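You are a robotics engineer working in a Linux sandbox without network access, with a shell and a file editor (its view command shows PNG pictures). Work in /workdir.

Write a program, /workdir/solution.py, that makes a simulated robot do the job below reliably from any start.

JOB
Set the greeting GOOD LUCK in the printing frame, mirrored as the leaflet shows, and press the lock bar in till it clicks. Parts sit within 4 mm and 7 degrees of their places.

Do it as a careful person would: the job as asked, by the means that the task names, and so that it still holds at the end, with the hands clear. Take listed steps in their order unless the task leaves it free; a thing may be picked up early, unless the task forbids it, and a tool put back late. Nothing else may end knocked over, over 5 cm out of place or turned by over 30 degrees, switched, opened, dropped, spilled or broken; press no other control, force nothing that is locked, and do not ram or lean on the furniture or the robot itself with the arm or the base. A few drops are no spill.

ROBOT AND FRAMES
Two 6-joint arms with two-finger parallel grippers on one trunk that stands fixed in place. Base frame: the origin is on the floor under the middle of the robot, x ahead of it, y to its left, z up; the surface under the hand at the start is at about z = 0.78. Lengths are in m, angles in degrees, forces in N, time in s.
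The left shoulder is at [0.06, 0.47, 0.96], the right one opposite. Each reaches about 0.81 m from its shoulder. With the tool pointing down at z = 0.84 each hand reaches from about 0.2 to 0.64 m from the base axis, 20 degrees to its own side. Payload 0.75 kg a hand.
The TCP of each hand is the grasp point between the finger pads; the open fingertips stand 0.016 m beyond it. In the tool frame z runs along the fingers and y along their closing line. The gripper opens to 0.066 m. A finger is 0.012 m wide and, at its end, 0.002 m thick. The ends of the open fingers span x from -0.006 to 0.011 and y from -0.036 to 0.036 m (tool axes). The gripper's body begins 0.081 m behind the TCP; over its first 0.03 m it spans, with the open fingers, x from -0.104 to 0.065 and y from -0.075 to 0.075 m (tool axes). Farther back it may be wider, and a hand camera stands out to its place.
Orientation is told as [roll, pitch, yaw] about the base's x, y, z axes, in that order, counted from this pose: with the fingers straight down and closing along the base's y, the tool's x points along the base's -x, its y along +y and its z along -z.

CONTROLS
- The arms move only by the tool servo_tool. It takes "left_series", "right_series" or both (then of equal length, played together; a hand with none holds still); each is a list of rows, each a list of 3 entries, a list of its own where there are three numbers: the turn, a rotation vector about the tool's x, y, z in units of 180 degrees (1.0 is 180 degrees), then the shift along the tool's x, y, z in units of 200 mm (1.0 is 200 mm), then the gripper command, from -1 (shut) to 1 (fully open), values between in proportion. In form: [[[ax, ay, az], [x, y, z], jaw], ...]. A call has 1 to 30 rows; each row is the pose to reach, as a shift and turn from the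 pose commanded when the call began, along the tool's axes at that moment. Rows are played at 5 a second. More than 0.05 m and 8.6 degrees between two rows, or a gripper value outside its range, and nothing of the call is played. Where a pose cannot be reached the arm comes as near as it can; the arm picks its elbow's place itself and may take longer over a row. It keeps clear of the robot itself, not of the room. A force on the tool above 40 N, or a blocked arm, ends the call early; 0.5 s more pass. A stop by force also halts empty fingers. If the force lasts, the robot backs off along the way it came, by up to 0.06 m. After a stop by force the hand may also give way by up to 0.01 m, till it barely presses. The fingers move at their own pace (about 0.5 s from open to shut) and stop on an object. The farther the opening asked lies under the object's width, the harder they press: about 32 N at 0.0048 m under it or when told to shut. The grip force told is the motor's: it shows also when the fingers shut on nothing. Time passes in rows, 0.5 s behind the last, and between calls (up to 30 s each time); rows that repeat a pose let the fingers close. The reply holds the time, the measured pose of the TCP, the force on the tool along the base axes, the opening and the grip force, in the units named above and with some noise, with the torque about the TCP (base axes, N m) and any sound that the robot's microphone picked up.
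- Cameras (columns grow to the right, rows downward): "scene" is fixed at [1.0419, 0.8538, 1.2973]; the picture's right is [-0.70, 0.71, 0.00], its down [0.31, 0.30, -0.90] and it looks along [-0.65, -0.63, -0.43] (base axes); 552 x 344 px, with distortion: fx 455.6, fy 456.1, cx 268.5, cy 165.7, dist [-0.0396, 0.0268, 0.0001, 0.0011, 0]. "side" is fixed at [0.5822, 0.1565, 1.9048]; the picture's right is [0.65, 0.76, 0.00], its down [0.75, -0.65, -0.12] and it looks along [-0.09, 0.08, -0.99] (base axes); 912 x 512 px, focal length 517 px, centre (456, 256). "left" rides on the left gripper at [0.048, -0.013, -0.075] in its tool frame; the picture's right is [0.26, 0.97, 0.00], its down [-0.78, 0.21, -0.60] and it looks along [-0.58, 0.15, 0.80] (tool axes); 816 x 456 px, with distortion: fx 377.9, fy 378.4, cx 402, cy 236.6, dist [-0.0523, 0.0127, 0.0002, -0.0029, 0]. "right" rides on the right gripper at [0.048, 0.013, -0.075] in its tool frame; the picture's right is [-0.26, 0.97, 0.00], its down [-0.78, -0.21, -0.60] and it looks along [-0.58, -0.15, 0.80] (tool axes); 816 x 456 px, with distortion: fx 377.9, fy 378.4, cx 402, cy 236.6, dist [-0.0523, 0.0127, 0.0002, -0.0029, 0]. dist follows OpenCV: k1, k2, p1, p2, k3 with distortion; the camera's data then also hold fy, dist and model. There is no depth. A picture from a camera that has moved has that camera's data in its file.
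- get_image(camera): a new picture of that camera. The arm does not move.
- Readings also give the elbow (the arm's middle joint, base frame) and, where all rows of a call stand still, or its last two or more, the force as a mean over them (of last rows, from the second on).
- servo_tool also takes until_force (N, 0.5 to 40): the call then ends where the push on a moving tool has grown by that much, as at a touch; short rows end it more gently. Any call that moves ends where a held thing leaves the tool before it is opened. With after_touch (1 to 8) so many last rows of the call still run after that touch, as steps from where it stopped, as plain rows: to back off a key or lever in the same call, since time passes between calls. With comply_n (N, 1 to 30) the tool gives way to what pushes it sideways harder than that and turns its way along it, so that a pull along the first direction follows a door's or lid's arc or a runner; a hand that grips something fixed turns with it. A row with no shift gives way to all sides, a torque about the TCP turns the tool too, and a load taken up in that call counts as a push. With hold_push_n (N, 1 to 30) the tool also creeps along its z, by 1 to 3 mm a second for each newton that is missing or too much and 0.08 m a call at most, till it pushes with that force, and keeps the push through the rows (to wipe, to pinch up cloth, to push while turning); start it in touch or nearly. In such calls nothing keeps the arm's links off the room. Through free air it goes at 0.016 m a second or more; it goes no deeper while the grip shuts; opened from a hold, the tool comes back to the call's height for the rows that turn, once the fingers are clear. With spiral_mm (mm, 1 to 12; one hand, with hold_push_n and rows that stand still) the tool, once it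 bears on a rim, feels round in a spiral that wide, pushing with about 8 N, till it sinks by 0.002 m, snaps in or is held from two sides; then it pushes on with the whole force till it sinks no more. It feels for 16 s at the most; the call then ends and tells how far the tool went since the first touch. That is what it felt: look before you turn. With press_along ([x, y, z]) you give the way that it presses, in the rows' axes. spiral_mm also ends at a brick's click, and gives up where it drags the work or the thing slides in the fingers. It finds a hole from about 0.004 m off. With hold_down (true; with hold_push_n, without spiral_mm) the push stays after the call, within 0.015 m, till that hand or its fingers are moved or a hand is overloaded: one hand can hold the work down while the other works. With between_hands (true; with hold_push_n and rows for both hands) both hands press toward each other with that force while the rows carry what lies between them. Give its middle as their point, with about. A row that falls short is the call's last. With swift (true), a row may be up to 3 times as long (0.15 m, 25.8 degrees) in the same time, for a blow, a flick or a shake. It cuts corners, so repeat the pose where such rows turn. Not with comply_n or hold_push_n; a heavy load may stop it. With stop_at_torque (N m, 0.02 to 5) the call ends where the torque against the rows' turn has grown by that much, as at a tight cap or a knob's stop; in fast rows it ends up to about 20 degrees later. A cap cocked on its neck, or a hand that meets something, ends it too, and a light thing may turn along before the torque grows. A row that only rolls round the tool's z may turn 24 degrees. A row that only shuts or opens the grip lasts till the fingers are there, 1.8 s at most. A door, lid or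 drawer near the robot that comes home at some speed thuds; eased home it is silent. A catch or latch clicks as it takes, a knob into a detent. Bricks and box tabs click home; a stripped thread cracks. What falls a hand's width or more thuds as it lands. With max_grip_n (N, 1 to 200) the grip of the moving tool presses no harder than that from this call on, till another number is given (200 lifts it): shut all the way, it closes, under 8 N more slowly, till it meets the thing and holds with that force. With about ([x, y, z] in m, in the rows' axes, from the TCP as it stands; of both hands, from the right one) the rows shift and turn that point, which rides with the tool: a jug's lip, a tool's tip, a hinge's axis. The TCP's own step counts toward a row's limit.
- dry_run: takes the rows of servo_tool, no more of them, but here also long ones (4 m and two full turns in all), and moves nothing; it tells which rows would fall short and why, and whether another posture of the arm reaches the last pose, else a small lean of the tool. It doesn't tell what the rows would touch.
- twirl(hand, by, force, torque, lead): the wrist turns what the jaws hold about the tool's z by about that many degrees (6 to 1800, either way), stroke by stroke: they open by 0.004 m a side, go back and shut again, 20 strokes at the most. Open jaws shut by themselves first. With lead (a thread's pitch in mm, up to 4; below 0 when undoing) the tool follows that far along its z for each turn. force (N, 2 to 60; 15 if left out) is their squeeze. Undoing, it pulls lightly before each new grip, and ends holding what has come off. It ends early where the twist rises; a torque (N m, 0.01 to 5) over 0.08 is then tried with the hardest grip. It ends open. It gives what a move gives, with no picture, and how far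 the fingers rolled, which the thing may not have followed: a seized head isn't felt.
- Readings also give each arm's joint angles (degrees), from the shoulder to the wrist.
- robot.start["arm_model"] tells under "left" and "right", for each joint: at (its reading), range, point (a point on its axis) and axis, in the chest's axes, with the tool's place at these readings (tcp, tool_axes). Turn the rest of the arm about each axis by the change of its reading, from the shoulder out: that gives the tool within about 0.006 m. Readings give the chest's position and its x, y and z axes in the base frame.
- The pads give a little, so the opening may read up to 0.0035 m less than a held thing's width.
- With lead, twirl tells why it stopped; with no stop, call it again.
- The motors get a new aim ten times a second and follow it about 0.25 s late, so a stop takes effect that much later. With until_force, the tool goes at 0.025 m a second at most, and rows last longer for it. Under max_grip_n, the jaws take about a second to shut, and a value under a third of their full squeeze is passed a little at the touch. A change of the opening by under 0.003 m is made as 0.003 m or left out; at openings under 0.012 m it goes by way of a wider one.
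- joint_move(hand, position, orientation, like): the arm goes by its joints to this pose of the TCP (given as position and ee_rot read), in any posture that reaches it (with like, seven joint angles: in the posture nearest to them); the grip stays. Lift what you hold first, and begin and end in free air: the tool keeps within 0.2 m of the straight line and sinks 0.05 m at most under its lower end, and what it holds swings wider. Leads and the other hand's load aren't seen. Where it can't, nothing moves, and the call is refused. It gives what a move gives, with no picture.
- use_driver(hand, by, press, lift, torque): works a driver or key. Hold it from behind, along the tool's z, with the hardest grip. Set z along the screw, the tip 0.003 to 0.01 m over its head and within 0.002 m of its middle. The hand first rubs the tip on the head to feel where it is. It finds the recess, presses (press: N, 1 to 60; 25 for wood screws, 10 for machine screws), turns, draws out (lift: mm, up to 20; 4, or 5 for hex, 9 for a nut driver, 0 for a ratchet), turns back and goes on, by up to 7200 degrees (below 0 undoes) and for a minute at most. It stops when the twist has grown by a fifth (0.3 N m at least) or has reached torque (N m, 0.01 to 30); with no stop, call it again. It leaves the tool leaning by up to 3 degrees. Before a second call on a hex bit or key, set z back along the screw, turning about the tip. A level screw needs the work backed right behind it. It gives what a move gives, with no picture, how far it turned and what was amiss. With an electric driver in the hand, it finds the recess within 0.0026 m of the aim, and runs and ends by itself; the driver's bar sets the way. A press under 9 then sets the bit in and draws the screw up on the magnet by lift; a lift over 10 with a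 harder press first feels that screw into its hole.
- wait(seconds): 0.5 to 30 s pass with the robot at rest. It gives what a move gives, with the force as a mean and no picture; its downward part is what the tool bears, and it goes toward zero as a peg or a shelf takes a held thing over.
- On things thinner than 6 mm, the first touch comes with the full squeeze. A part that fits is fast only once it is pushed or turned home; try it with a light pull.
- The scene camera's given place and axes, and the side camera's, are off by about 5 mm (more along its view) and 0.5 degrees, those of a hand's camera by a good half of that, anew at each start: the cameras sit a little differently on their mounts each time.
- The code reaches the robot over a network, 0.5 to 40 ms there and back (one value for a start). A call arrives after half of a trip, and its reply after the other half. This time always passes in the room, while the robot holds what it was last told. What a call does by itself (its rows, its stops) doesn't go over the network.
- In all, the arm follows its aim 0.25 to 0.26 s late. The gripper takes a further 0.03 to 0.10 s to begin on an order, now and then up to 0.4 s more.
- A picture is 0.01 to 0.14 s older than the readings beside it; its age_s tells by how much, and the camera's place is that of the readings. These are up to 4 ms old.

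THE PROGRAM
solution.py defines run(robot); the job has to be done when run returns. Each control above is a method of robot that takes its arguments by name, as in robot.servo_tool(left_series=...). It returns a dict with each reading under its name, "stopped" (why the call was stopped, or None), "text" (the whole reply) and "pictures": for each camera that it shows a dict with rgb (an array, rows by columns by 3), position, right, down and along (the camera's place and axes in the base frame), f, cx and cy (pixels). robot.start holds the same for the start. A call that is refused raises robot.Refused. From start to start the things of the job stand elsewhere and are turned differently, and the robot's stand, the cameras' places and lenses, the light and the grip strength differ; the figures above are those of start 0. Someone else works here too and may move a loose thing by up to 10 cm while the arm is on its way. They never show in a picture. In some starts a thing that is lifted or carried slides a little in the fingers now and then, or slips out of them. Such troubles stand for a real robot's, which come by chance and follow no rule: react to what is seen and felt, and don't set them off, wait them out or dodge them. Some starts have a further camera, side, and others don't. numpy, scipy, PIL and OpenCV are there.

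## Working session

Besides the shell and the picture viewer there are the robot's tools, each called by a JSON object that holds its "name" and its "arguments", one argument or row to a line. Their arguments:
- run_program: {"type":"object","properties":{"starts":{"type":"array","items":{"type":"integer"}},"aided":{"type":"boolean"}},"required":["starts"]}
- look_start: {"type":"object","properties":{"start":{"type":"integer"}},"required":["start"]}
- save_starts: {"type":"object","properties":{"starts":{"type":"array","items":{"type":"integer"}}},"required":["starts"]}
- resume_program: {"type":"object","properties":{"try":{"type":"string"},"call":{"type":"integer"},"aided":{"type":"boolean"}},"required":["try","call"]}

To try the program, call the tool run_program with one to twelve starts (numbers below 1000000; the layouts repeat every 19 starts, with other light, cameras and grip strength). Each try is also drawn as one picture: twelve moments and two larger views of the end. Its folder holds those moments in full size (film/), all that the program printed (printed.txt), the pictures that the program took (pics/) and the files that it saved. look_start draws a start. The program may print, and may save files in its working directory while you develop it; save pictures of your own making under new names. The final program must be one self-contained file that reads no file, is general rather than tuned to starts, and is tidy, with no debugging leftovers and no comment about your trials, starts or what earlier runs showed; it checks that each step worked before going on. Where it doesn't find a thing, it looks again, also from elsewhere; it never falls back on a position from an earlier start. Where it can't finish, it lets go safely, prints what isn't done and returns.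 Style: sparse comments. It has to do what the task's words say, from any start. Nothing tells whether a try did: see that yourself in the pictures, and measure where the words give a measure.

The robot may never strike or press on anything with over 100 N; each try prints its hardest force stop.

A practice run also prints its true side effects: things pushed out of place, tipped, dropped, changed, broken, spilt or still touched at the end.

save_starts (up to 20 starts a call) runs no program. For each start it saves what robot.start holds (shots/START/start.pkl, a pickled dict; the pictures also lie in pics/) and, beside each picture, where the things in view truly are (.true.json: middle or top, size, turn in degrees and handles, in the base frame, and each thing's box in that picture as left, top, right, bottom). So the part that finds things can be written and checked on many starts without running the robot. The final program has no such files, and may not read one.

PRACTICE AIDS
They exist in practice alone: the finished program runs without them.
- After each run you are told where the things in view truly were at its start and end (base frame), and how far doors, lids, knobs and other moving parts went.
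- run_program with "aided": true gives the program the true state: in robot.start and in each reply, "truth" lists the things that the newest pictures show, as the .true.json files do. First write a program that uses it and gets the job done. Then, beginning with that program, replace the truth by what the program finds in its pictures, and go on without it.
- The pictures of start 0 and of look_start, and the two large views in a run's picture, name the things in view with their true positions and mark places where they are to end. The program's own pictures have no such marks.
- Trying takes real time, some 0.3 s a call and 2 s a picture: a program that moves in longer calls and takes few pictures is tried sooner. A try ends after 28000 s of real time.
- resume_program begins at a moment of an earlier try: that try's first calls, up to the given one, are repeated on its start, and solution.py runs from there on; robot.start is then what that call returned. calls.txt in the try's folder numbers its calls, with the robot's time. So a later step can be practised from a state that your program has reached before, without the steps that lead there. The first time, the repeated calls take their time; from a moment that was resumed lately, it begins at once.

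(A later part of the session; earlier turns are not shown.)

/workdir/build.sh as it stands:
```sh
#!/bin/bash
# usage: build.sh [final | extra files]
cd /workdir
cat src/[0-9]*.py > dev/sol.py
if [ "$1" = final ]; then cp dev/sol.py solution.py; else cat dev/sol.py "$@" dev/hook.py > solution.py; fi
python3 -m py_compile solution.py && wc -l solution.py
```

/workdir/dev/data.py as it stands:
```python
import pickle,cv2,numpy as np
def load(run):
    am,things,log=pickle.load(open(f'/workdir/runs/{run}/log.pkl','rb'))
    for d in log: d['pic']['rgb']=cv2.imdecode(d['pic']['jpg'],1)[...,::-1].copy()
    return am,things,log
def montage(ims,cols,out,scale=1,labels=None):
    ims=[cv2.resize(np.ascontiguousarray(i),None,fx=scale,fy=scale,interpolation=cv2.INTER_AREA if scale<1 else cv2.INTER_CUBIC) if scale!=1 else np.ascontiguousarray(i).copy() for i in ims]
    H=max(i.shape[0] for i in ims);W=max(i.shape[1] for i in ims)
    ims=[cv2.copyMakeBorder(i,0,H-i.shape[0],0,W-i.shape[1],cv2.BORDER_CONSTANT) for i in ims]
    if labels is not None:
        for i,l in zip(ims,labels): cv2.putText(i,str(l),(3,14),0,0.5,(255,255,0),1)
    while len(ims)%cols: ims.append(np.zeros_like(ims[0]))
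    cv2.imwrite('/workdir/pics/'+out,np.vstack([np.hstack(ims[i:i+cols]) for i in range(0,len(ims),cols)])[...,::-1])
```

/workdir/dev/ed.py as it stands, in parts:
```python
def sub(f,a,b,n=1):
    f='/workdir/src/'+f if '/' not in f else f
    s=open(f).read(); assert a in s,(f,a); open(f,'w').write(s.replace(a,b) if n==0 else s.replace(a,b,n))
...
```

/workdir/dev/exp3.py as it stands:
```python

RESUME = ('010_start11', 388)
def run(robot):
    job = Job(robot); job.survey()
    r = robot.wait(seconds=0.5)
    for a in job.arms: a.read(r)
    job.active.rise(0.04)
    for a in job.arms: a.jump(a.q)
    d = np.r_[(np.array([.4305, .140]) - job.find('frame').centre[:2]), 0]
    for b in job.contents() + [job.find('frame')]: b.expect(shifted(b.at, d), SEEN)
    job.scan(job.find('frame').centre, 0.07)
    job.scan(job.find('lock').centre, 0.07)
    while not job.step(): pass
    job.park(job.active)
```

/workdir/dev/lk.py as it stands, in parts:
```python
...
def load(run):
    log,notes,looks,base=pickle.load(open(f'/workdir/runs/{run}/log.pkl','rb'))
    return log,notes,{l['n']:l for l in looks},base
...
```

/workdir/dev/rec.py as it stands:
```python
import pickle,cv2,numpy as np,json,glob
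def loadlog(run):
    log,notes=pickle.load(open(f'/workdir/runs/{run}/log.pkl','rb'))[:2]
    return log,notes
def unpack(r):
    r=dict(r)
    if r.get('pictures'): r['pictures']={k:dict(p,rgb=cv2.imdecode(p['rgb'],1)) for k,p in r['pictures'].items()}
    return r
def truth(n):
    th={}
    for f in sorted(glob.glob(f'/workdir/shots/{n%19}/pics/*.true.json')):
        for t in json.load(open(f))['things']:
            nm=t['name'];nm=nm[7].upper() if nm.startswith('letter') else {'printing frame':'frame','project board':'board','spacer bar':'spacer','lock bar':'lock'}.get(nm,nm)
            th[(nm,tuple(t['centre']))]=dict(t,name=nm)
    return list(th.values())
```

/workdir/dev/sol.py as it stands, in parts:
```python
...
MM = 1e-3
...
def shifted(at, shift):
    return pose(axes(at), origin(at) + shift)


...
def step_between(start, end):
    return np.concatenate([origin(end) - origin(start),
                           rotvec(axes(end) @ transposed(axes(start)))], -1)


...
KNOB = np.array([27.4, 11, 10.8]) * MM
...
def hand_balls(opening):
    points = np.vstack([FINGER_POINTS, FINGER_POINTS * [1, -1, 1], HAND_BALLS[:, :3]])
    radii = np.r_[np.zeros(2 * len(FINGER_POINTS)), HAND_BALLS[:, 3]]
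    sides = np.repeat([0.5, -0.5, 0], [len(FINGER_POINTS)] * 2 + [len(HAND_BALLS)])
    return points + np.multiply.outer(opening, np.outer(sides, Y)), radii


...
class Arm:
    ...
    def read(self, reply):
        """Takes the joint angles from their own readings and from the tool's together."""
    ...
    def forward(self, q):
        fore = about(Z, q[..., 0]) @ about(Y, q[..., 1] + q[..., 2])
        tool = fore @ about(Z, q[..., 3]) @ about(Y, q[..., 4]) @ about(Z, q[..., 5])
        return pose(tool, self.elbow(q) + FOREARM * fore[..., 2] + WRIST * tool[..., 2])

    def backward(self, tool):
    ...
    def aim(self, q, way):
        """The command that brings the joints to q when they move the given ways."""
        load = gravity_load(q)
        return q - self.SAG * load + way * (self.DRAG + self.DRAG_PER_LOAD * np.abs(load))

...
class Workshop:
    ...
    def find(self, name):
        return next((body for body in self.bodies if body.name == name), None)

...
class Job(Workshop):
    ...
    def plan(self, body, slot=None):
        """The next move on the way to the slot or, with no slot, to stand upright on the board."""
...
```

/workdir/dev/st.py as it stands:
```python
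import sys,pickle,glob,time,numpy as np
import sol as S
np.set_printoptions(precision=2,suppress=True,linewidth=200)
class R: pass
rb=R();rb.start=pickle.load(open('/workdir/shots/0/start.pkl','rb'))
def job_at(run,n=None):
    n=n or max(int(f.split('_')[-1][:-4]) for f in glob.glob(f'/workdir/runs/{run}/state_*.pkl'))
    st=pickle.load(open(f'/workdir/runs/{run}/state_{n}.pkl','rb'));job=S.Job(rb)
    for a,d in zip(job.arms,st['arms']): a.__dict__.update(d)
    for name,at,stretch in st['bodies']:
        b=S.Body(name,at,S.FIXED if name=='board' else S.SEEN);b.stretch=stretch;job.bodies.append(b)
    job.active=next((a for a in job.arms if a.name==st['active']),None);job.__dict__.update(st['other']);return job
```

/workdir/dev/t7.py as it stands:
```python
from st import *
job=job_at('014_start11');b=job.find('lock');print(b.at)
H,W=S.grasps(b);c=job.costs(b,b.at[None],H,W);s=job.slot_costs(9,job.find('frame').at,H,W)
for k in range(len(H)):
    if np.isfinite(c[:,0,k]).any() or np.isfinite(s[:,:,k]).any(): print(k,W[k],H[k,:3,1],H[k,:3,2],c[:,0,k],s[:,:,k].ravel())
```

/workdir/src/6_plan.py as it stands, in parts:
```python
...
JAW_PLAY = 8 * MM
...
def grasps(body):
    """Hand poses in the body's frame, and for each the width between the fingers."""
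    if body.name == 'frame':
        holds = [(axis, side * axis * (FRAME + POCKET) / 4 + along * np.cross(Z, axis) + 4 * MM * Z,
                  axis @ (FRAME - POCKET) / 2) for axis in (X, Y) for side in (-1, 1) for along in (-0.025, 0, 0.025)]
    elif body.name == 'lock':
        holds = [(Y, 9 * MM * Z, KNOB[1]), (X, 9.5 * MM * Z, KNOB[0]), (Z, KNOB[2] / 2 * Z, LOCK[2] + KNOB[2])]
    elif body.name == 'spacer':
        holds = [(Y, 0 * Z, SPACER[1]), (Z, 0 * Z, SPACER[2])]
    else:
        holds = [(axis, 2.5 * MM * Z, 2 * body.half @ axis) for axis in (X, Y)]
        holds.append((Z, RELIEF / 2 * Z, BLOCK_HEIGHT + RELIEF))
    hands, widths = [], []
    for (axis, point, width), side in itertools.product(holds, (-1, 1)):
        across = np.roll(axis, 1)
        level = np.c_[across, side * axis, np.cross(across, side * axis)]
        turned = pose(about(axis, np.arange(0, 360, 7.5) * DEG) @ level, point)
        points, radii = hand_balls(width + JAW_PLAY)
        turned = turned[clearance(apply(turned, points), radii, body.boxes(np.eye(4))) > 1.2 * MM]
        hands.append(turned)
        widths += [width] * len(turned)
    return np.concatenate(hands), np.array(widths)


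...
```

View /workdir/start0/pics/000_scene.png

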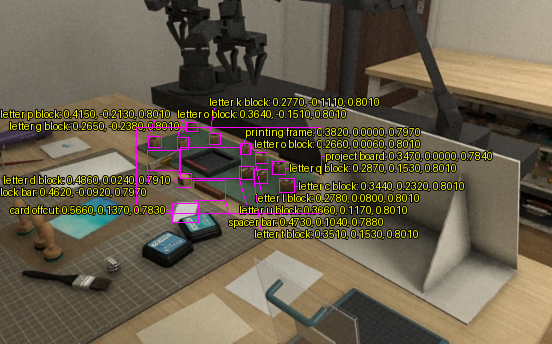

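```bash
cd /workdir/dev && export OMP_NUM_THREADS=1 && cat ed.py && python3 - <<'E'
from ed import *
sub('6_plan.py',"(X, 9.5 * MM * Z, KNOB[0])","(X, 8.8 * MM * Z, KNOB[0])")
sub('6_plan.py',"""        points, radii = hand_balls(width + JAW_PLAY)
        turned = turned[""","""        if body.name == 'lock' and axis is X:
            turned = shifted(turned, 3 * MM * np.abs(turned[:, 1, 2:3]) * Z)
        points, radii = hand_balls(width + JAW_PLAY)
        turned = turned[""")
E
cd .. && ./build.sh dev/exp3.py && cd dev && python3 t7.py && python3 - <<'E'
from st import *
job=job_at('014_start11');b=job.find('lock')
t=time.time();r=job.plan(b,9);print(time.time()-t,r)
E
```

```text
def sub(f,a,b,n=1):
    f='/workdir/src/'+f if '/' not in f else f
    s=open(f).read(); assert a in s,(f,a); open(f,'w').write(s.replace(a,b) if n==0 else s.replace(a,b,n))
def cut(f,a,b,new):
    f='/workdir/src/'+f if '/' not in f else f
    s=open(f).read(); i=s.index(a); j=s.index(b,i+1) if b else len(s); open(f,'w').write(s[:i]+new+s[j:])
1901 solution.py
[[-0.39  0.    0.92  0.27]
 [ 0.9  -0.2   0.38 -0.16]
 [ 0.18  0.98  0.07  0.8 ]
 [ 0.    0.    0.    1.  ]]
26 0.0274 [-1.  0.  0.] [ 0.   -0.13 -0.99] [inf inf] [inf 0.4 inf inf]
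27 0.0274 [-1.  0.  0.] [ 0. -0. -1.] [inf inf] [ inf 0.12  inf  inf]
38 0.0274 [1. 0. 0.] [ 0.  0. -1.] [inf inf] [0.12  inf  inf  inf]
39 0.0274 [1. 0. 0.] [ 0.    0.13 -0.99] [inf inf] [0.4 inf inf inf]
48 0.0274 [1. 0. 0.] [ 0.   -0.97 -0.26] [ inf 0.13] [inf inf inf inf]
49 0.0274 [1. 0. 0.] [ 0.   -0.92 -0.38] [ inf 0.25] [inf inf inf inf]
50 0.0274 [1. 0. 0.] [ 0.   -0.87 -0.5 ] [ inf 0.42] [inf inf inf inf]
51 0.0274 [1. 0. 0.] [ 0.   -0.79 -0.61] [ inf 0.67] [inf inf inf inf]
52 0.0274 [1. 0. 0.] [ 0.   -0.71 -0.71] [ inf 1.02] [inf inf inf inf]
74 0.0218 [ 0.  0. -1.] [-0.87 -0.5   0.  ] [ inf 1.45] [inf inf inf inf]
75 0.0218 [ 0.  0. -1.] [-0.79 -0.61  0.  ] [1.82 1.02] [inf inf inf inf]
76 0.0218 [ 0.  0. -1.] [-0.71 -0.71  0.  ] [inf 0.7] [inf inf inf inf]
77 0.0218 [ 0.  0. -1.] [-0.61 -0.79  0.  ] [ inf 0.45] [inf inf inf inf]
78 0.0218 [ 0.  0. -1.] [-0.5  -0.87  0.  ] [ inf 0.27] [inf inf inf inf]
79 0.0218 [ 0.  0. -1.] [-0.38 -0.92  0.  ] [ inf 0.14] [inf inf inf inf]
80 0.0218 [ 0.  0. -1.] [-0.26 -0.97  0.  ] [ inf 0.08] [inf inf inf inf]
81 0.0218 [ 0.  0. -1.] [-0.13 -0.99  0.  ] [inf 0.1] [inf inf inf inf]
82 0.0218 [ 0.  0. -1.] [-0. -1.  0.] [ inf 0.25] [inf inf inf inf]
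83 0.0218 [ 0.  0. -1.] [ 0.13 -0.99  0.  ] [ inf 0.53] [inf inf inf inf]
84 0.0218 [ 0.  0. -1.] [ 0.26 -0.97  0.  ] [ inf 0.87] [inf inf inf inf]
85 0.0218 [ 0.  0. -1.] [ 0.38 -0.92  0.  ] [ inf 1.28] [inf inf inf inf]
86 0.0218 [ 0.  0. -1.] [ 0.5  -0.87  0.  ] [ inf 1.83] [inf inf inf inf]
87 0.0218 [ 0.  0. -1.] [ 0.61 -0.79  0.  ] [ inf 2.44] [inf inf inf inf]
88 0.0218 [ 0.  0. -1.] [ 0.71 -0.71  0.  ] [ inf 3.25] [inf inf inf inf]
106 0.0218 [0. 0. 1.] [ 0. -1.  0.] [ inf 0.18] [inf inf inf inf]
107 0.0218 [0. 0. 1.] [ 0.13 -0.99  0.  ] [ inf 0.33] [inf inf inf inf]
108 0.0218 [0. 0. 1.] [ 0.26 -0.97  0.  ] [inf 0.5] [inf inf inf inf]
109 0.0218 [0. 0. 1.] [ 0.38 -0.92  0.  ] [ inf 0.69] [inf inf inf inf]
110 0.0218 [0. 0. 1.] [ 0.5  -0.87  0.  ] [ inf 0.98] [inf inf inf inf]
111 0.0218 [0. 0. 1.] [ 0.61 -0.79  0.  ] [ inf 1.33] [inf inf inf inf]
112 0.0218 [0. 0. 1.] [ 0.71 -0.71  0.  ] [ inf 2.56] [inf inf inf inf]
146 0.0218 [0. 0. 1.] [-0.87 -0.5   0.  ] [ inf 2.77] [inf inf inf inf]
147 0.0218 [0. 0. 1.] [-0.79 -0.61  0.  ] [2.52 2.11] [inf inf inf inf]
148 0.0218 [0. 0. 1.] [-0.71 -0.71  0.  ] [1.68 1.51] [inf inf inf inf]
149 0.0218 [0. 0. 1.] [-0.61 -0.79  0.  ] [1.62 0.98] [inf inf inf inf]
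150 0.0218 [0. 0. 1.] [-0.5  -0.87  0.  ] [ inf 0.56] [inf inf inf inf]
151 0.0218 [0. 0. 1.] [-0.38 -0.92  0.  ] [ inf 0.25] [inf inf inf inf]
152 0.0218 [0. 0. 1.] [-0.26 -0.97  0.  ] [ inf 0.09] [inf inf inf inf]
153 0.0218 [0. 0. 1.] [-0.13 -0.99  0.  ] [ inf 0.09] [inf inf inf inf]
4.168388843536377 (<sol.Arm object at 0x7fa9fc5334d0>, array([[ 0.  ,  1.  ,  0.  ,  0.  ],
       [ 0.71,  0.  , -0.71,  0.  ],
       [-0.71,  0.  , -0.71,  0.01],
       [ 0.  ,  0.  ,  0.  ,  1.  ]]), np.float64(0.0274), array([[-0.38, -0.92,  0.  ,  0.28],
       [ 0.92, -0.38,  0.  ,  0.06],
       [ 0.  ,  0.  ,  1.  ,  0.79],
       [ 0.  ,  0.  ,  0.  ,  1.  ]]), np.False_)
```

{"name": "resume_program", "arguments": {
  "try": "010_start11",
  "call": 388,
  "aided": true
}}

```text
start 11: the program ran to its end; ended at 791 s after 74 calls; force stops 0; side effects: none; picture: runs/015_start11/film.png
truly, at the start (base frame, m): printing frame middle [0.434, 0.119, 0.797], turned 56.0 degrees; letter g block middle [0.364, -0.004, 0.801], turned -130.0 degrees; letter o block middle [0.362, -0.149, 0.801], turned 152.0 degrees; letter o block middle [0.311, 0.291, 0.801], turned 104.0 degrees; letter d block middle [0.365, -0.085, 0.801], turned 10.0 degrees; letter l block middle [0.323, 0.331, 0.801], turned 170.0 degrees; letter u block middle [0.331, 0.184, 0.801], turned 172.0 degrees; letter c block middle [0.384, 0.317, 0.801], turned 69.0 degrees; letter k block middle [0.455, -0.063, 0.801], turned -27.0 degrees; spacer bar middle [0.279, 0.152, 0.797], turned -89.0 degrees; lock bar middle [0.273, -0.162, 0.798], turned 113.0 degrees; letter p block middle [0.413, -0.126, 0.801], turned -89.0 degrees; project board middle [0.35, 0.089, 0.784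], turned -91.0 degrees; letter q block middle [0.294, 0.243, 0.801], turned -99.0 degrees; letter t block middle [0.358, 0.242, 0.801], turned -84.0 degrees; paper towel middle [0.62, -0.104, 0.784], its own corners [[0.525, -0.026, 0.785], [0.512, -0.163, 0.784], [0.716, -0.183, 0.785], [0.729, -0.046, 0.787]], 100% lying open
truly, at the end (base frame, m): printing frame middle [0.429, 0.141, 0.797], turned 57.0 degrees; letter g block middle [0.423, 0.186, 0.806], turned 57.0 degrees; letter o block middle [0.41, 0.167, 0.806], turned 57.0 degrees; letter o block middle [0.397, 0.148, 0.806], turned -123.0 degrees; letter d block middle [0.385, 0.129, 0.806], turned 57.0 degrees; letter l block middle [0.458, 0.165, 0.806], turned 57.0 degrees; letter u block middle [0.446, 0.147, 0.806], turned 57.0 degrees; letter c block middle [0.434, 0.128, 0.806], turned 57.0 degrees; letter k block middle [0.421, 0.108, 0.806], turned 57.0 degrees; spacer bar middle [0.421, 0.147, 0.802], turned 57.0 degrees; lock bar middle [0.457, 0.123, 0.805], turned -123.0 degrees; letter q block middle [0.294, 0.243, 0.801], turned -99.0 degrees; leaflet middle [0.37, 0.627, 0.913], turned -86.0 degrees; letter t block middle [0.358, 0.241, 0.801], turned -84.0 degrees
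cpu 37 calls 75 pics 17
```

```bash
cd /workdir && cat runs/015_start11/trace.txt | cut -c1-260
```

```text
 390   638    line 40  [-0.4  1.5  0.8  0.1 -0.1  0.1] F [ 0.  0. -5.]
 404   663 stock 15s 5 board(348,90,5 T0) frame(430,140,14 T0) spacer(423,145,23 T3) lock(266,-164,18 T88) D(386,128,25 T2) O(411,165,25 T1) K(425,104,25 T1) U(449,143,25 T4) P(411,-125,20 T1) T(356,242,20 T0) G(424,184,25 T3) Q(291,244,20 T0) L(460,162,26 T1)
 415   698 stock 11s 5 board(348,90,5 T0) frame(430,140,14 T0) spacer(423,145,23 T3) lock(267,-164,18 T85) D(386,128,25 T2) O(411,165,25 T1) K(425,104,25 T1) U(449,143,25 T4) P(411,-125,20 T1) T(356,242,20 T0) G(424,184,25 T3) Q(291,244,20 T0) L(460,162,26 T1)
 415   698 STEP
 415   698 plan 4.7s lock right axis 0 lean 42 -> 45 [ 266.5 -163.5  798.2] -> [277.6  61.2 794.6] stage
 417   717   look 0.2s drift [ 0.2  0.4 -0.1  0.  -0.   0. ] | lock [ 0.3  1.1 -0.5 -0.6 -0.8  0.2] s0.68/112
 418   719    line 15  [ 0.5 -0.6 -0.3 -0.3  0.2 -0. ] F [-4. -5.  2.]
 419   721    line 18  [-0.9  0.2  0.5 -0.1 -0.   0.2] F [2. 1. 2.]
 420   722    grip 0.0 -> 27.1 F 32
 421   724    line 32  [-1.4 -1.2 -0.5 -0.   0.3  0.3] F [ 1.  0. -5.]
 423   728   look 0.8s drift [-0.3  0.  -0.2  0.1  0.1  0. ] | fr [ 1.5  0.1 -0.3] | held [ 0.7 -0.1  0.3  2.1  0.4  0.2] s0.62/111
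 424   731    line 20  [ 0.5 -2.3 -2.5 -0.3  0.1 -0.2] F [-1. -2.  1.]
 425   732    line 6  [ 0.3 -0.4  1.   0.2  0.2 -0.2] F [-0. -7.  3.]
 426   733    grip 36.6 -> 37.1 F 0
 427   735    line 32  [-0.8  2.  -0.1  0.1  0.1  0.3] F [ 1. -0. -4.]
 428   736    grip 66.0 -> 66.0 F 0
 429   736   look 0.9s drift [-0.2 -0.1 -0.7  0.1 -0.  -0. ] | lock [ 0.2 -0.5  0.  -0.   0.  -0.2] s0.66/102
 429   736 STEP
 429   736 plan 0.1s lock left axis 0 lean 1 -> 1 [277.7  60.2 794.6] -> [458.4 122.9 799.4] SLOT
 432   748   look 0.4s drift [-0.7  0.3  0.1  0.1  0.1 -0. ] | lock [-0.8 -1.4  0.  -0.   0.  -0.2] s0.84/125
 433   750    line 14  [ 0.9 -1.5  1.   0.   0.2  0.1] F [ 1. -2.  2.]
 434   751    line 2  [ 0.5 -0.7  1.1  0.1  0.2  0.1] F [ 4. -8. -2.]
 435   753    line 19  [-0.2 -0.1  1.5  0.1  0.2  0.2] F [ 1. -3.  3.]
 436   754    grip 0.0 -> 27.1 F 33
 437   755    line 32  [-0.1 -0.2 -1.2  0.2  0.1 -0.2] F [ 1. -0. -5.]
 439   761   look 0.5s drift [ 0.2  0.1 -0.5  0.   0.  -0. ] | frame [-0.9 -0.7  0.  -0.  -0.  -0. ] s0.81/26 | held [ 0.1  0.1 -1.1  0.2 -0.7  0. ] s0.91/92 | slot [-0.7 -7.7 36.4 -0.5  0.3  0.1]
 440   762    line 9 uv [ 1.  -1.8  1.1 -0.4  0.2  0.2] F [1. 5. 1.]
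 441   764    line 2 uv [ 1.1  0.4 -1.7  0.3 -0.   0.3] F [-1. -0.  1.]
 442   765    line 2 uv [ 0.3  1.  -1.8  0.3 -0.1  0. ] F [ -1. -11.  -3.]
 443   766    line 12 uv [ 0.1  0.6 -0.3  0.5 -0.1 -0.2] F [0. 2. 1.]
 444   768    line 8 uv [-0.5 -1.3  0.2 -0.4 -0.   0. ] F [ -2. -15.  -2.]
 445   770    line 4 uv [ 0.4 -0.7  0.7 -0.3  0.1  0.2] F [-0. -5.  2.]
 446   772    line 10 uv [-0.7 -0.7  0.3 -0.4  0.1  0.2] F [-0. -2.  2.]
 447   772   look 0.7s drift [ 0.6 -0.8 -0.7 -0.  -0.  -0. ] | fr [-0.1  1.5  0.2] | held [ 0.7  0.  -0.1  0.2  2.5  0.3] s0.92/26 | slot [-0.1 -1.2  2.1  2.1  0.4 -0.3]
 448   774 press 0.004 [-0.3  1.  -4.4 -0.   0.2  0.2] [1.4, -0.8, 8.0] 
 449   775 press 0.008 [ 0.   0.8 -4.5 -0.1  0.1  0.3] [-0.4, 0.3, 12.1] 
 450   776 press 0.012 [ 0.3  0.6 -4.7 -0.2  0.   0.3] [-0.2, 0.3, 18.6] 
 451   777 press 0.016 [ 0.3  0.4 -4.8 -0.3 -0.1  0.3] [-4.4, 4.2, 23.2] 
 452   778 press 0.02 [ 1.3 -0.8 -4.7 -0.6 -0.4  0.2] [-5.1, 4.9, 24.5] 
 453   778 press 0.024 [ 2.7 -1.7 -5.3 -0.9 -0.8  0.2] [-8.0, 5.3, 25.9] 
 454   779 press 0.028 [ 3.3 -2.1 -6.3 -1.1 -0.9  0.2] [-8.3, 6.6, 28.6] 
 454   780 TEXT heard: snap
 455   780 press 0.032 [ 4.4 -2.8 -8.9 -1.3 -1.1  0.2] [-10.3, 9.2, 29.2] 
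 456   781 press 0.036000000000000004 [ 5.2 -3.4 -9.1 -1.4 -1.4  0.2] [-10.4, 8.8, 35.3] 
 458   783    grip 31.6 -> 32.2 F 0
 459   785    line 32 uv [ 0.1  0.1 -1.5  0.2 -0.  -0. ] F [-0. -0. -3.]
 460   786    grip 66.0 -> 66.0 F 0
 461   786   look 0.7s drift [ 0.4 -0.8 -0.5 -0.1  0.   0.1] | fr [0.  1.7 0.3] | lock [-0.9  0.7 -0.   0.  -0.   0.1] s0.73/60 | slot [-0.1 -1.3  0.   0.   0.  -0.2]
 461   786 STEP
```

View /workdir/runs/015_start11/film.png

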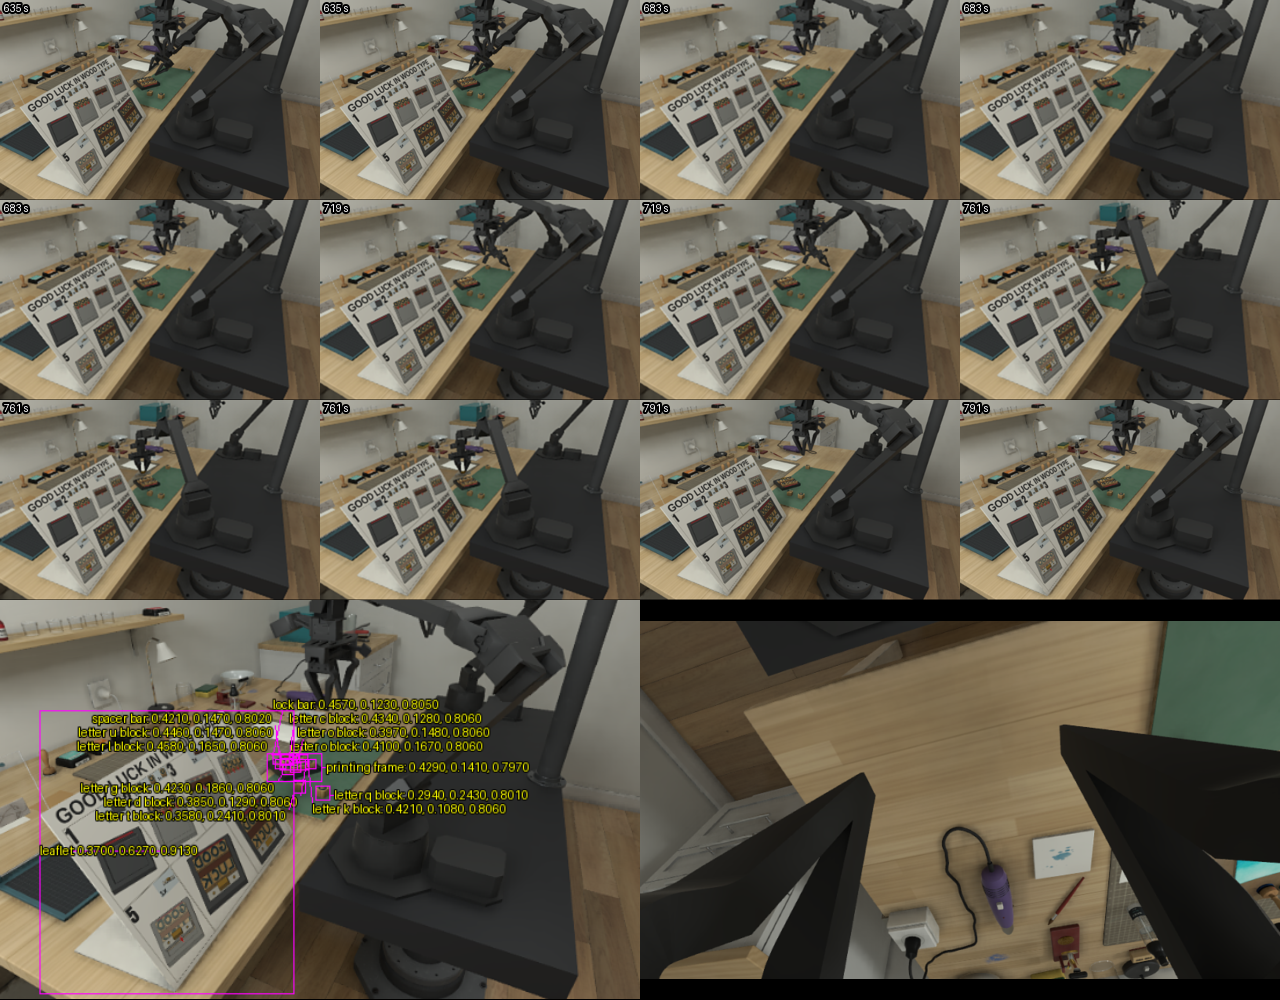

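```bash
cd /workdir && python3 - <<'E'
import pickle
log,notes,looks,base=pickle.load(open('runs/015_start11/log.pkl','rb'))
for i,(n,kw,r) in enumerate(log):
    if base+i in (453,454,455,456,457):
        print(base+i,n,[k for k in r]);print(r['text'][:900]);print()
for i,(n,kw,r) in enumerate(log):
    if base+i in (447,461):
        for t in r.get('truth',[]):
            if 'lock' in str(t) or 'frame' in str(t): print(base+i,t)
E
cd dev && python3 lk.py 015_start11 423 439 447 461
```

```text
453 servo_tool ['stopped', 'text', 'time_s', 'left_position', 'left_ee_rot', 'left_force', 'left_torque', 'left_width', 'left_finger_force', 'left_joint angles', 'left_elbow', 'right_position', 'right_ee_rot', 'right_force', 'right_torque', 'right_width', 'right_finger_force', 'right_joint angles', 'right_elbow', "left joints allow a turn about the tool's z of", 'chest position', 'chest axes', 'truth', 'pictures']
time_s: 778.5
left_position: [0.4644, 0.114, 0.8242]
left_ee_rot: [1.7, -1.8, -35.6]
left_force: [-8.0, 5.3, 25.9]
left_torque: [0.24, 0.37, 0.0]
left_width: 0.0271
left_finger_force: 32.7
left_joint angles: [42.0, 44.7, 0.0, 66.3, -2.0, 67.4, 7.2]
left_elbow: [0.2481, 0.2999, 1.1311]
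right_position: [0.2101, -0.4047, 1.1003]
right_ee_rot: [-2.8, -1.6, -2.4]
right_force: [0.8, 0.3, 0.2]
right_torque: [-0.01, -0.05, 0.01]
right_width: 0.066
right_finger_force: 0.1
right_joint angles: [27.5, -36.3, 0.0, 114.3, -3.3, 102.1, 29.2]
right_elbow: [-0.0552, -0.53, 1.2369]
left joints allow a turn about the tool's z of: [180.0, -160.0]
chest position: [-0.0005, 0.0001, 0.9601]
chest axes: [[1.0, 0.0, 0.0006], [0.0, 1.0, -0.0001], [-0.0006, 0.0001, 1.0]]

454 servo_tool ['stopped', 'text', 'time_s', 'left_position', 'left_ee_rot', 'left_force', 'left_torque', 'left_width', 'left_finger_force', 'left_joint angles', 'left_elbow', 'right_position', 'right_ee_rot', 'right_force', 'right_torque', 'right_width', 'right_finger_force', 'right_joint angles', 'right_elbow', "left joints allow a turn about the tool's z of", 'chest position', 'chest axes', 'truth', 'pictures']
time_s: 779.4
left_position: [0.465, 0.1136, 0.8233]
left_ee_rot: [1.6, -2.0, -35.6]
left_force: [-8.3, 6.6, 28.6]
left_torque: [0.3, 0.41, -0.01]
left_width: 0.0271
left_finger_force: 33.5
left_joint angles: [42.0, 44.8, 0.0, 66.4, -2.0, 67.1, 7.2]
left_elbow: [0.2481, 0.2999, 1.1311]
right_position: [0.2101, -0.4047, 1.1004]
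right_ee_rot: [-2.8, -1.6, -2.4]
right_force: [0.1, -0.5, -0.1]
right_torque: [0.04, -0.03, 0.0]
right_width: 0.066
right_finger_force: 0.2
right_joint angles: [27.5, -36.3, 0.0, 114.3, -3.3, 102.1, 29.2]
right_elbow: [-0.0552, -0.53, 1.2369]
left joints allow a turn about the tool's z of: [180.0, -160.0]
chest position: [-0.0005, 0.0001, 0.9601]
chest axes: [[1.0, 0.0, 0.0006], [0.0, 1.0, -0.0001], [-0.0006, 0.0001, 1.0]]

455 servo_tool ['stopped', 'text', 'time_s', 'left_position', 'left_ee_rot', 'left_force', 'left_torque', 'left_width', 'left_finger_force', 'left_joint angles', 'left_elbow', 'right_position', 'right_ee_rot', 'right_force', 'right_torque', 'right_width', 'right_finger_force', 'right_joint angles', 'right_elbow', "left joints allow a turn about the tool's z of", 'chest position', 'chest axes', 'heard', 'truth', 'pictures']
time_s: 780.3
left_position: [0.4661, 0.1129, 0.8206]
left_ee_rot: [1.6, -2.3, -35.6]
left_force: [-10.3, 9.2, 29.2]
left_torque: [0.21, 0.37, 0.02]
left_width: 0.0271
left_finger_force: 33.1
left_joint angles: [42.0, 45.0, 0.0, 66.4, -2.0, 66.5, 7.2]
left_elbow: [0.2491, 0.2998, 1.13]
right_position: [0.2101, -0.4047, 1.1004]
right_ee_rot: [-2.8, -1.6, -2.4]
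right_force: [1.2, -0.1, -0.8]
right_torque: [0.05, -0.02, -0.02]
right_width: 0.066
right_finger_force: 0.0
right_joint angles: [27.5, -36.4, 0.0, 114.3, -3.3, 102.1, 29.2]
right_elbow: [-0.0552, -0.53, 1.2369]
left joints allow a turn about the tool's z of: [180.0, -160.0]
chest position: [-0.0005, 0.0001, 0.9601]
chest axes: [[1.0, 0.0, 0.0006], [0.0, 1.0, -0.0001], [-0.0006, 0.0001, 1.0]]
heard: snap

456 servo_tool ['stopped', 'text', 'time_s', 'left_position', 'left_ee_rot', 'left_force', 'left_torque', 'left_width', 'left_finger_force', 'left_joint angles', 'left_elbow', 'right_position', 'right_ee_rot', 'right_force', 'right_torque', 'right_width', 'right_finger_force', 'right_joint angles', 'right_elbow', "left joints allow a turn about the tool's z of", 'chest position', 'chest axes', 'truth', 'pictures']
time_s: 781.2
left_position: [0.4669, 0.1123, 0.8205]
left_ee_rot: [1.6, -2.6, -35.6]
left_force: [-10.4, 8.8, 35.3]
left_torque: [0.34, 0.51, 0.01]
left_width: 0.0271
left_finger_force: 33.5
left_joint angles: [42.0, 45.1, 0.0, 66.4, -2.1, 66.2, 7.2]
left_elbow: [0.2491, 0.2998, 1.13]
right_position: [0.2101, -0.4047, 1.1004]
right_ee_rot: [-2.8, -1.6, -2.4]
right_force: [0.7, 1.0, 0.6]
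right_torque: [0.02, -0.03, -0.01]
right_width: 0.066
right_finger_force: 0.0
right_joint angles: [27.5, -36.4, 0.0, 114.3, -3.3, 102.1, 29.2]
right_elbow: [-0.0552, -0.53, 1.2369]
left joints allow a turn about the tool's z of: [180.0, -160.0]
chest position: [-0.0006, 0.0002, 0.9601]
chest axes: [[1.0, 0.0, 0.0008], [0.0, 1.0, -0.0001], [-0.0008, 0.0001, 1.0]]

457 servo_tool ['stopped', 'text', 'time_s', 'left_position', 'left_ee_rot', 'left_force', 'left_torque', 'left_width', 'left_finger_force', 'left_joint angles', 'left_elbow', 'right_position', 'right_ee_rot', 'right_force', 'right_torque', 'right_width', 'right_finger_force', 'right_joint angles', 'right_elbow', "left joints allow a turn about the tool's z of", 'chest position', 'chest axes', 'truth', 'pictures']
time_s: 782.1
left_position: [0.461, 0.1172, 0.8206]
left_ee_rot: [1.9, -0.4, -35.6]
left_force: [0.9, -0.6, -1.1]
left_torque: [-0.29, -0.32, 0.05]
left_width: 0.0271
left_finger_force: 32.9
left_joint angles: [42.1, 45.0, 0.0, 66.4, -2.1, 68.5, 7.2]
left_elbow: [0.2491, 0.2998, 1.13]
right_position: [0.2101, -0.4047, 1.1004]
right_ee_rot: [-2.8, -1.6, -2.4]
right_force: [0.2, -0.3, 1.1]
right_torque: [0.0, -0.04, -0.01]
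right_width: 0.066
right_finger_force: 0.1
right_joint angles: [27.5, -36.4, 0.0, 114.3, -3.3, 102.1, 29.2]
right_elbow: [-0.0552, -0.53, 1.2369]
left joints allow a turn about the tool's z of: [180.0, -160.0]
chest position: [0.0001, -0.0, 0.96]
chest axes: [[1.0, 0.0, -0.0001], [0.0, 1.0, 0.0], [0.0001, 0.0, 1.0]]

447 {'name': 'printing frame', 'centre': [0.431, 0.14, 0.797], 'size': [0.115, 0.11, 0.016], 'yaw': 56.0, 'tilt': 0, 'foot_top_z': [0.789, 0.805]}
447 {'name': 'letter g block', 'centre': [0.424, 0.185, 0.806], 'size': [0.022, 0.025, 0.023], 'yaw': 56.0, 'tilt': 0, 'foot_top_z': [0.794, 0.817]}
447 {'name': 'letter o block', 'centre': [0.412, 0.166, 0.806], 'size': [0.023, 0.025, 0.023], 'yaw': 56.0, 'tilt': 0, 'foot_top_z': [0.794, 0.817]}
447 {'name': 'letter o block', 'centre': [0.399, 0.146, 0.806], 'size': [0.023, 0.025, 0.023], 'yaw': -124.0, 'tilt': 0, 'foot_top_z': [0.794, 0.817]}
447 {'name': 'letter d block', 'centre': [0.387, 0.128, 0.806], 'size': [0.022, 0.025, 0.023], 'yaw': 56.0, 'tilt': 0, 'foot_top_z': [0.794, 0.817]}
447 {'name': 'letter l block', 'centre': [0.46, 0.163, 0.806], 'size': [0.02, 0.025, 0.023], 'yaw': 56.0, 'tilt': 0, 'foot_top_z': [0.794, 0.817]}
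447 {'name': 'letter u block', 'centre': [0.448, 0.145, 0.806], 'size': [0.024, 0.025, 0.023], 'yaw': 56.0, 'tilt': 0, 'foot_top_z': [0.794, 0.817]}
447 {'name': 'letter c block', 'centre': [0.435, 0.126, 0.806], 'size': [0.022, 0.025, 0.023], 'yaw': 56.0, 'tilt': 0, 'foot_top_z': [0.794, 0.817]}
447 {'name': 'letter k block', 'centre': [0.422, 0.107, 0.806], 'size': [0.025, 0.025, 0.023], 'yaw': 56.0, 'tilt': 0, 'foot_top_z': [0.794, 0.817]}
447 {'name': 'lock bar', 'centre': [0.458, 0.121, 0.807], 'size': [0.09, 0.018, 0.022], 'yaw': -124.0, 'tilt': 0, 'foot_top_z': [0.796, 0.818]}
447 {'name': 'letter t block', 'centre': [0.357, 0.242, 0.801], 'size': [0.021, 0.025, 0.023], 'yaw': -84.0, 'tilt': 0, 'foot_top_z': [0.789, 0.812]}
447 {'name': 'letter q block', 'centre': [0.293, 0.243, 0.801], 'size': [0.024, 0.025, 0.023], 'yaw': -99.0, 'tilt': 0, 'foot_top_z': [0.789, 0.812]}
461 {'name': 'printing frame', 'centre': [0.429, 0.141, 0.797], 'size': [0.115, 0.11, 0.016], 'yaw': 57.0, 'tilt': 0, 'foot_top_z': [0.789, 0.805]}
461 {'name': 'letter g block', 'centre': [0.423, 0.186, 0.806], 'size': [0.022, 0.025, 0.023], 'yaw': 57.0, 'tilt': 0, 'foot_top_z': [0.794, 0.817]}
461 {'name': 'letter o block', 'centre': [0.41, 0.167, 0.806], 'size': [0.023, 0.025, 0.023], 'yaw': 57.0, 'tilt': 0, 'foot_top_z': [0.794, 0.817]}
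461 {'name': 'letter o block', 'centre': [0.397, 0.148, 0.806], 'size': [0.023, 0.025, 0.023], 'yaw': -123.0, 'tilt': 0, 'foot_top_z': [0.794, 0.817]}
461 {'name': 'letter d block', 'centre': [0.385, 0.129, 0.806], 'size': [0.022, 0.025, 0.023], 'yaw': 57.0, 'tilt': 0, 'foot_top_z': [0.794, 0.817]}
461 {'name': 'letter l block', 'centre': [0.458, 0.165, 0.806], 'size': [0.02, 0.025, 0.023], 'yaw': 57.0, 'tilt': 0, 'foot_top_z': [0.794, 0.817]}
461 {'name': 'letter u block', 'centre': [0.446, 0.147, 0.806], 'size': [0.024, 0.025, 0.023], 'yaw': 57.0, 'tilt': 0, 'foot_top_z': [0.794, 0.817]}
461 {'name': 'letter c block', 'centre': [0.434, 0.128, 0.806], 'size': [0.022, 0.025, 0.023], 'yaw': 57.0, 'tilt': 0, 'foot_top_z': [0.794, 0.817]}
461 {'name': 'letter k block', 'centre': [0.421, 0.108, 0.806], 'size': [0.025, 0.025, 0.023], 'yaw': 57.0, 'tilt': 0, 'foot_top_z': [0.794, 0.817]}
461 {'name': 'lock bar', 'centre': [0.457, 0.123, 0.805], 'size': [0.09, 0.018, 0.022], 'yaw': -123.0, 'tilt': 0, 'foot_top_z': [0.794, 0.816]}
461 {'name': 'letter t block', 'centre': [0.358, 0.241, 0.801], 'size': [0.021, 0.025, 0.023], 'yaw': -84.0, 'tilt': 0, 'foot_top_z': [0.789, 0.812]}
461 {'name': 'letter q block', 'centre': [0.294, 0.243, 0.801], 'size': [0.024, 0.025, 0.023], 'yaw': -99.0, 'tilt': 0, 'foot_top_z': [0.789, 0.812]}
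423 lock bar 1 112.0 [ 0.7 -2.6  4.9]
439 lock bar 0 -124.0 [ 1.5 -1.3  5.2]
447 lock bar 0 -124.0 [ 0.8 -1.3  5.4]
```

View /workdir/pics/m.png

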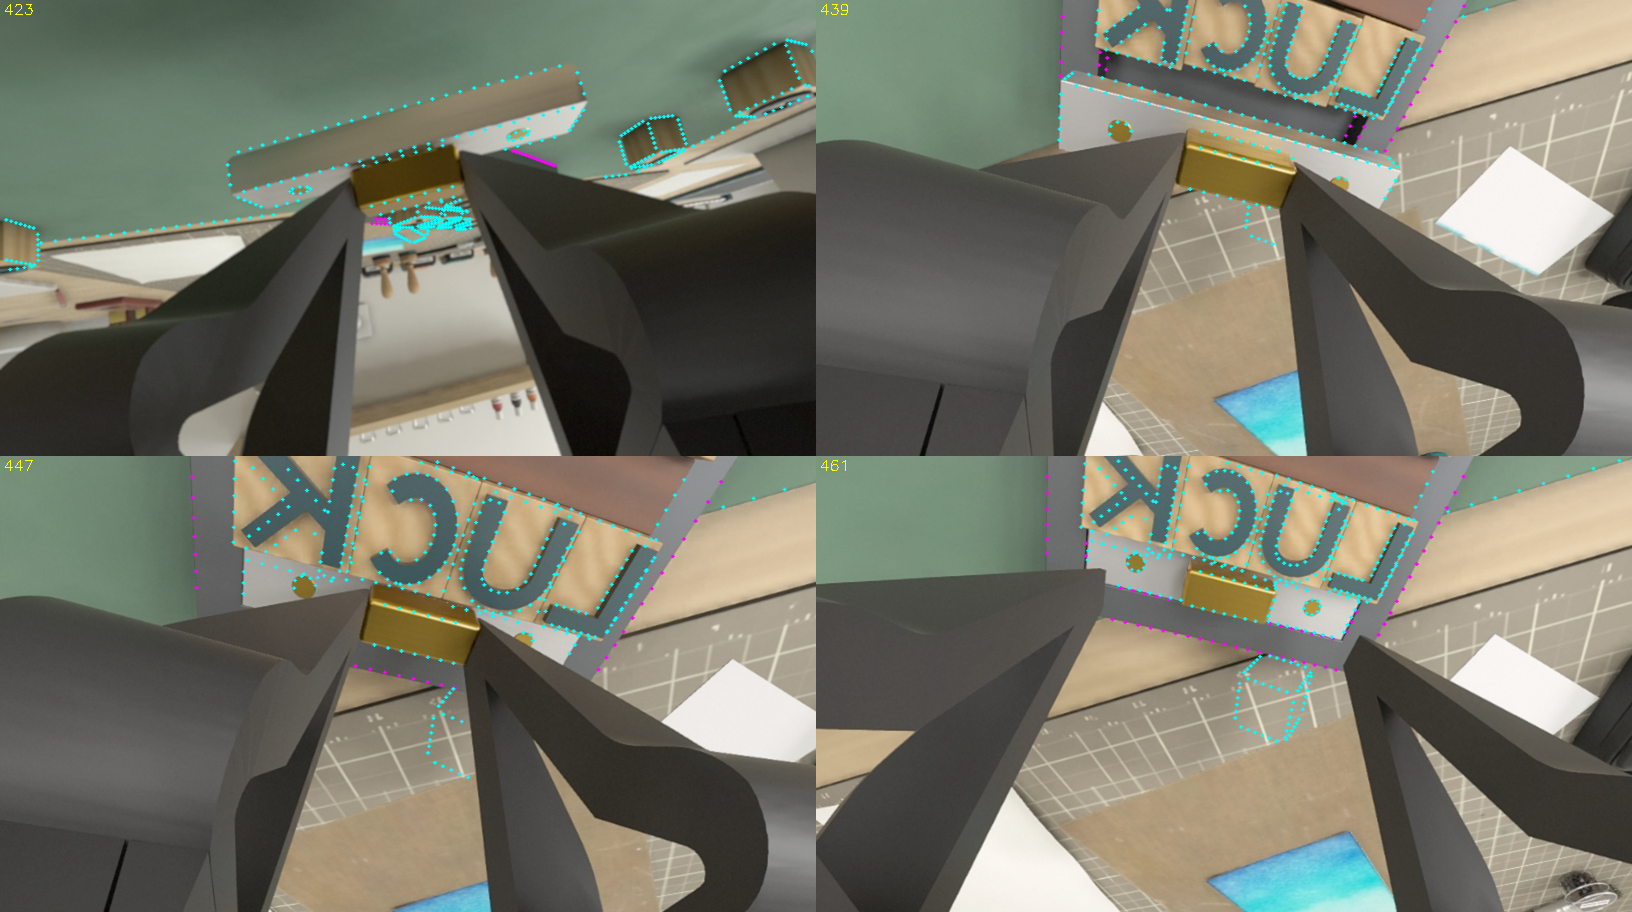

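```bash
cd /workdir/dev && export OMP_NUM_THREADS=1 && grep stock ../runs/015_start11/trace.txt | cut -c250-; cat > t8.py <<'E'
from st import *
log,notes,looks,base=pickle.load(open('/workdir/runs/015_start11/log.pkl','rb'))
job=job_at('015_start11');a=job.arms[0]
start=[n for n in notes if n['n']==446][0]['cmd']
for i,(n,kw,r) in enumerate(log):
    k=base+i
    if 446<=k<=457 and n=='servo_tool':
        a.read(r);d=0 if k in(446,457) else (k-447)*.004
        cmd=a.backward(S.shifted(a.forward(start),-d*S.Z))
        J=S.step_between(a.forward(a.q),a.forward(a.q+1e-5*np.eye(6)))/1e-5
        tau=-J@np.r_[r['left_force'],r['left_torque']]
        print(k,np.degrees(cmd-a.aim(a.q,np.zeros(6))),tau)
E
python3 t8.py
```

```text
,162,26 T1) O(398,146,25 T3) C(436,125,25 T5) block(510,126,19 T30)
,162,26 T1) O(398,146,25 T3) C(436,125,25 T5) block(510,126,19 T30)
446 [-0.11  1.08  0.08  0.17  0.38  0.05] [-0.04  1.24  1.16  0.02  0.34  0.01]
448 [-0.12  1.33  0.28  0.16 -0.    0.03] [-0.19  4.36  2.6  -0.08  0.19  0.02]
449 [-0.12  1.68  0.41  0.17 -0.32  0.11] [-0.01  6.09  2.93  0.02 -0.41  0.02]
450 [-0.13  2.03  0.54  0.17 -0.69  0.09] [-0.08  9.45  4.68 -0.02 -0.5   0.02]
451 [-0.11  2.42  0.58  0.18 -0.98  0.07] [-0.16 11.13  4.21 -0.05 -1.64  0.02]
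452 [-0.1   2.76  0.77  0.2  -1.09  0.03] [-0.18 11.73  4.32 -0.08 -1.79  0.01]
453 [-0.12  3.06  0.87  0.18 -1.    0.01] [ 0.7  12.23  4.04  0.19 -2.19 -0.01]
454 [-0.13  3.36  0.95  0.2  -1.17 -0.01] [ 0.29 13.48  4.41  0.02 -2.44 -0.02]
455 [-0.15  3.45  1.03  0.2  -1.05 -0.03] [-0.08 13.45  3.68 -0.04 -2.96  0.01]
456 [-0.14  3.8   1.16  0.13 -1.24 -0.04] [ 0.13 16.62  5.33 -0.02 -3.04 -0.01]
457 [-0.09  0.69 -0.24  0.04  1.02  0.15] [-0.13 -0.01  0.46 -0.01  0.64  0.06]
```

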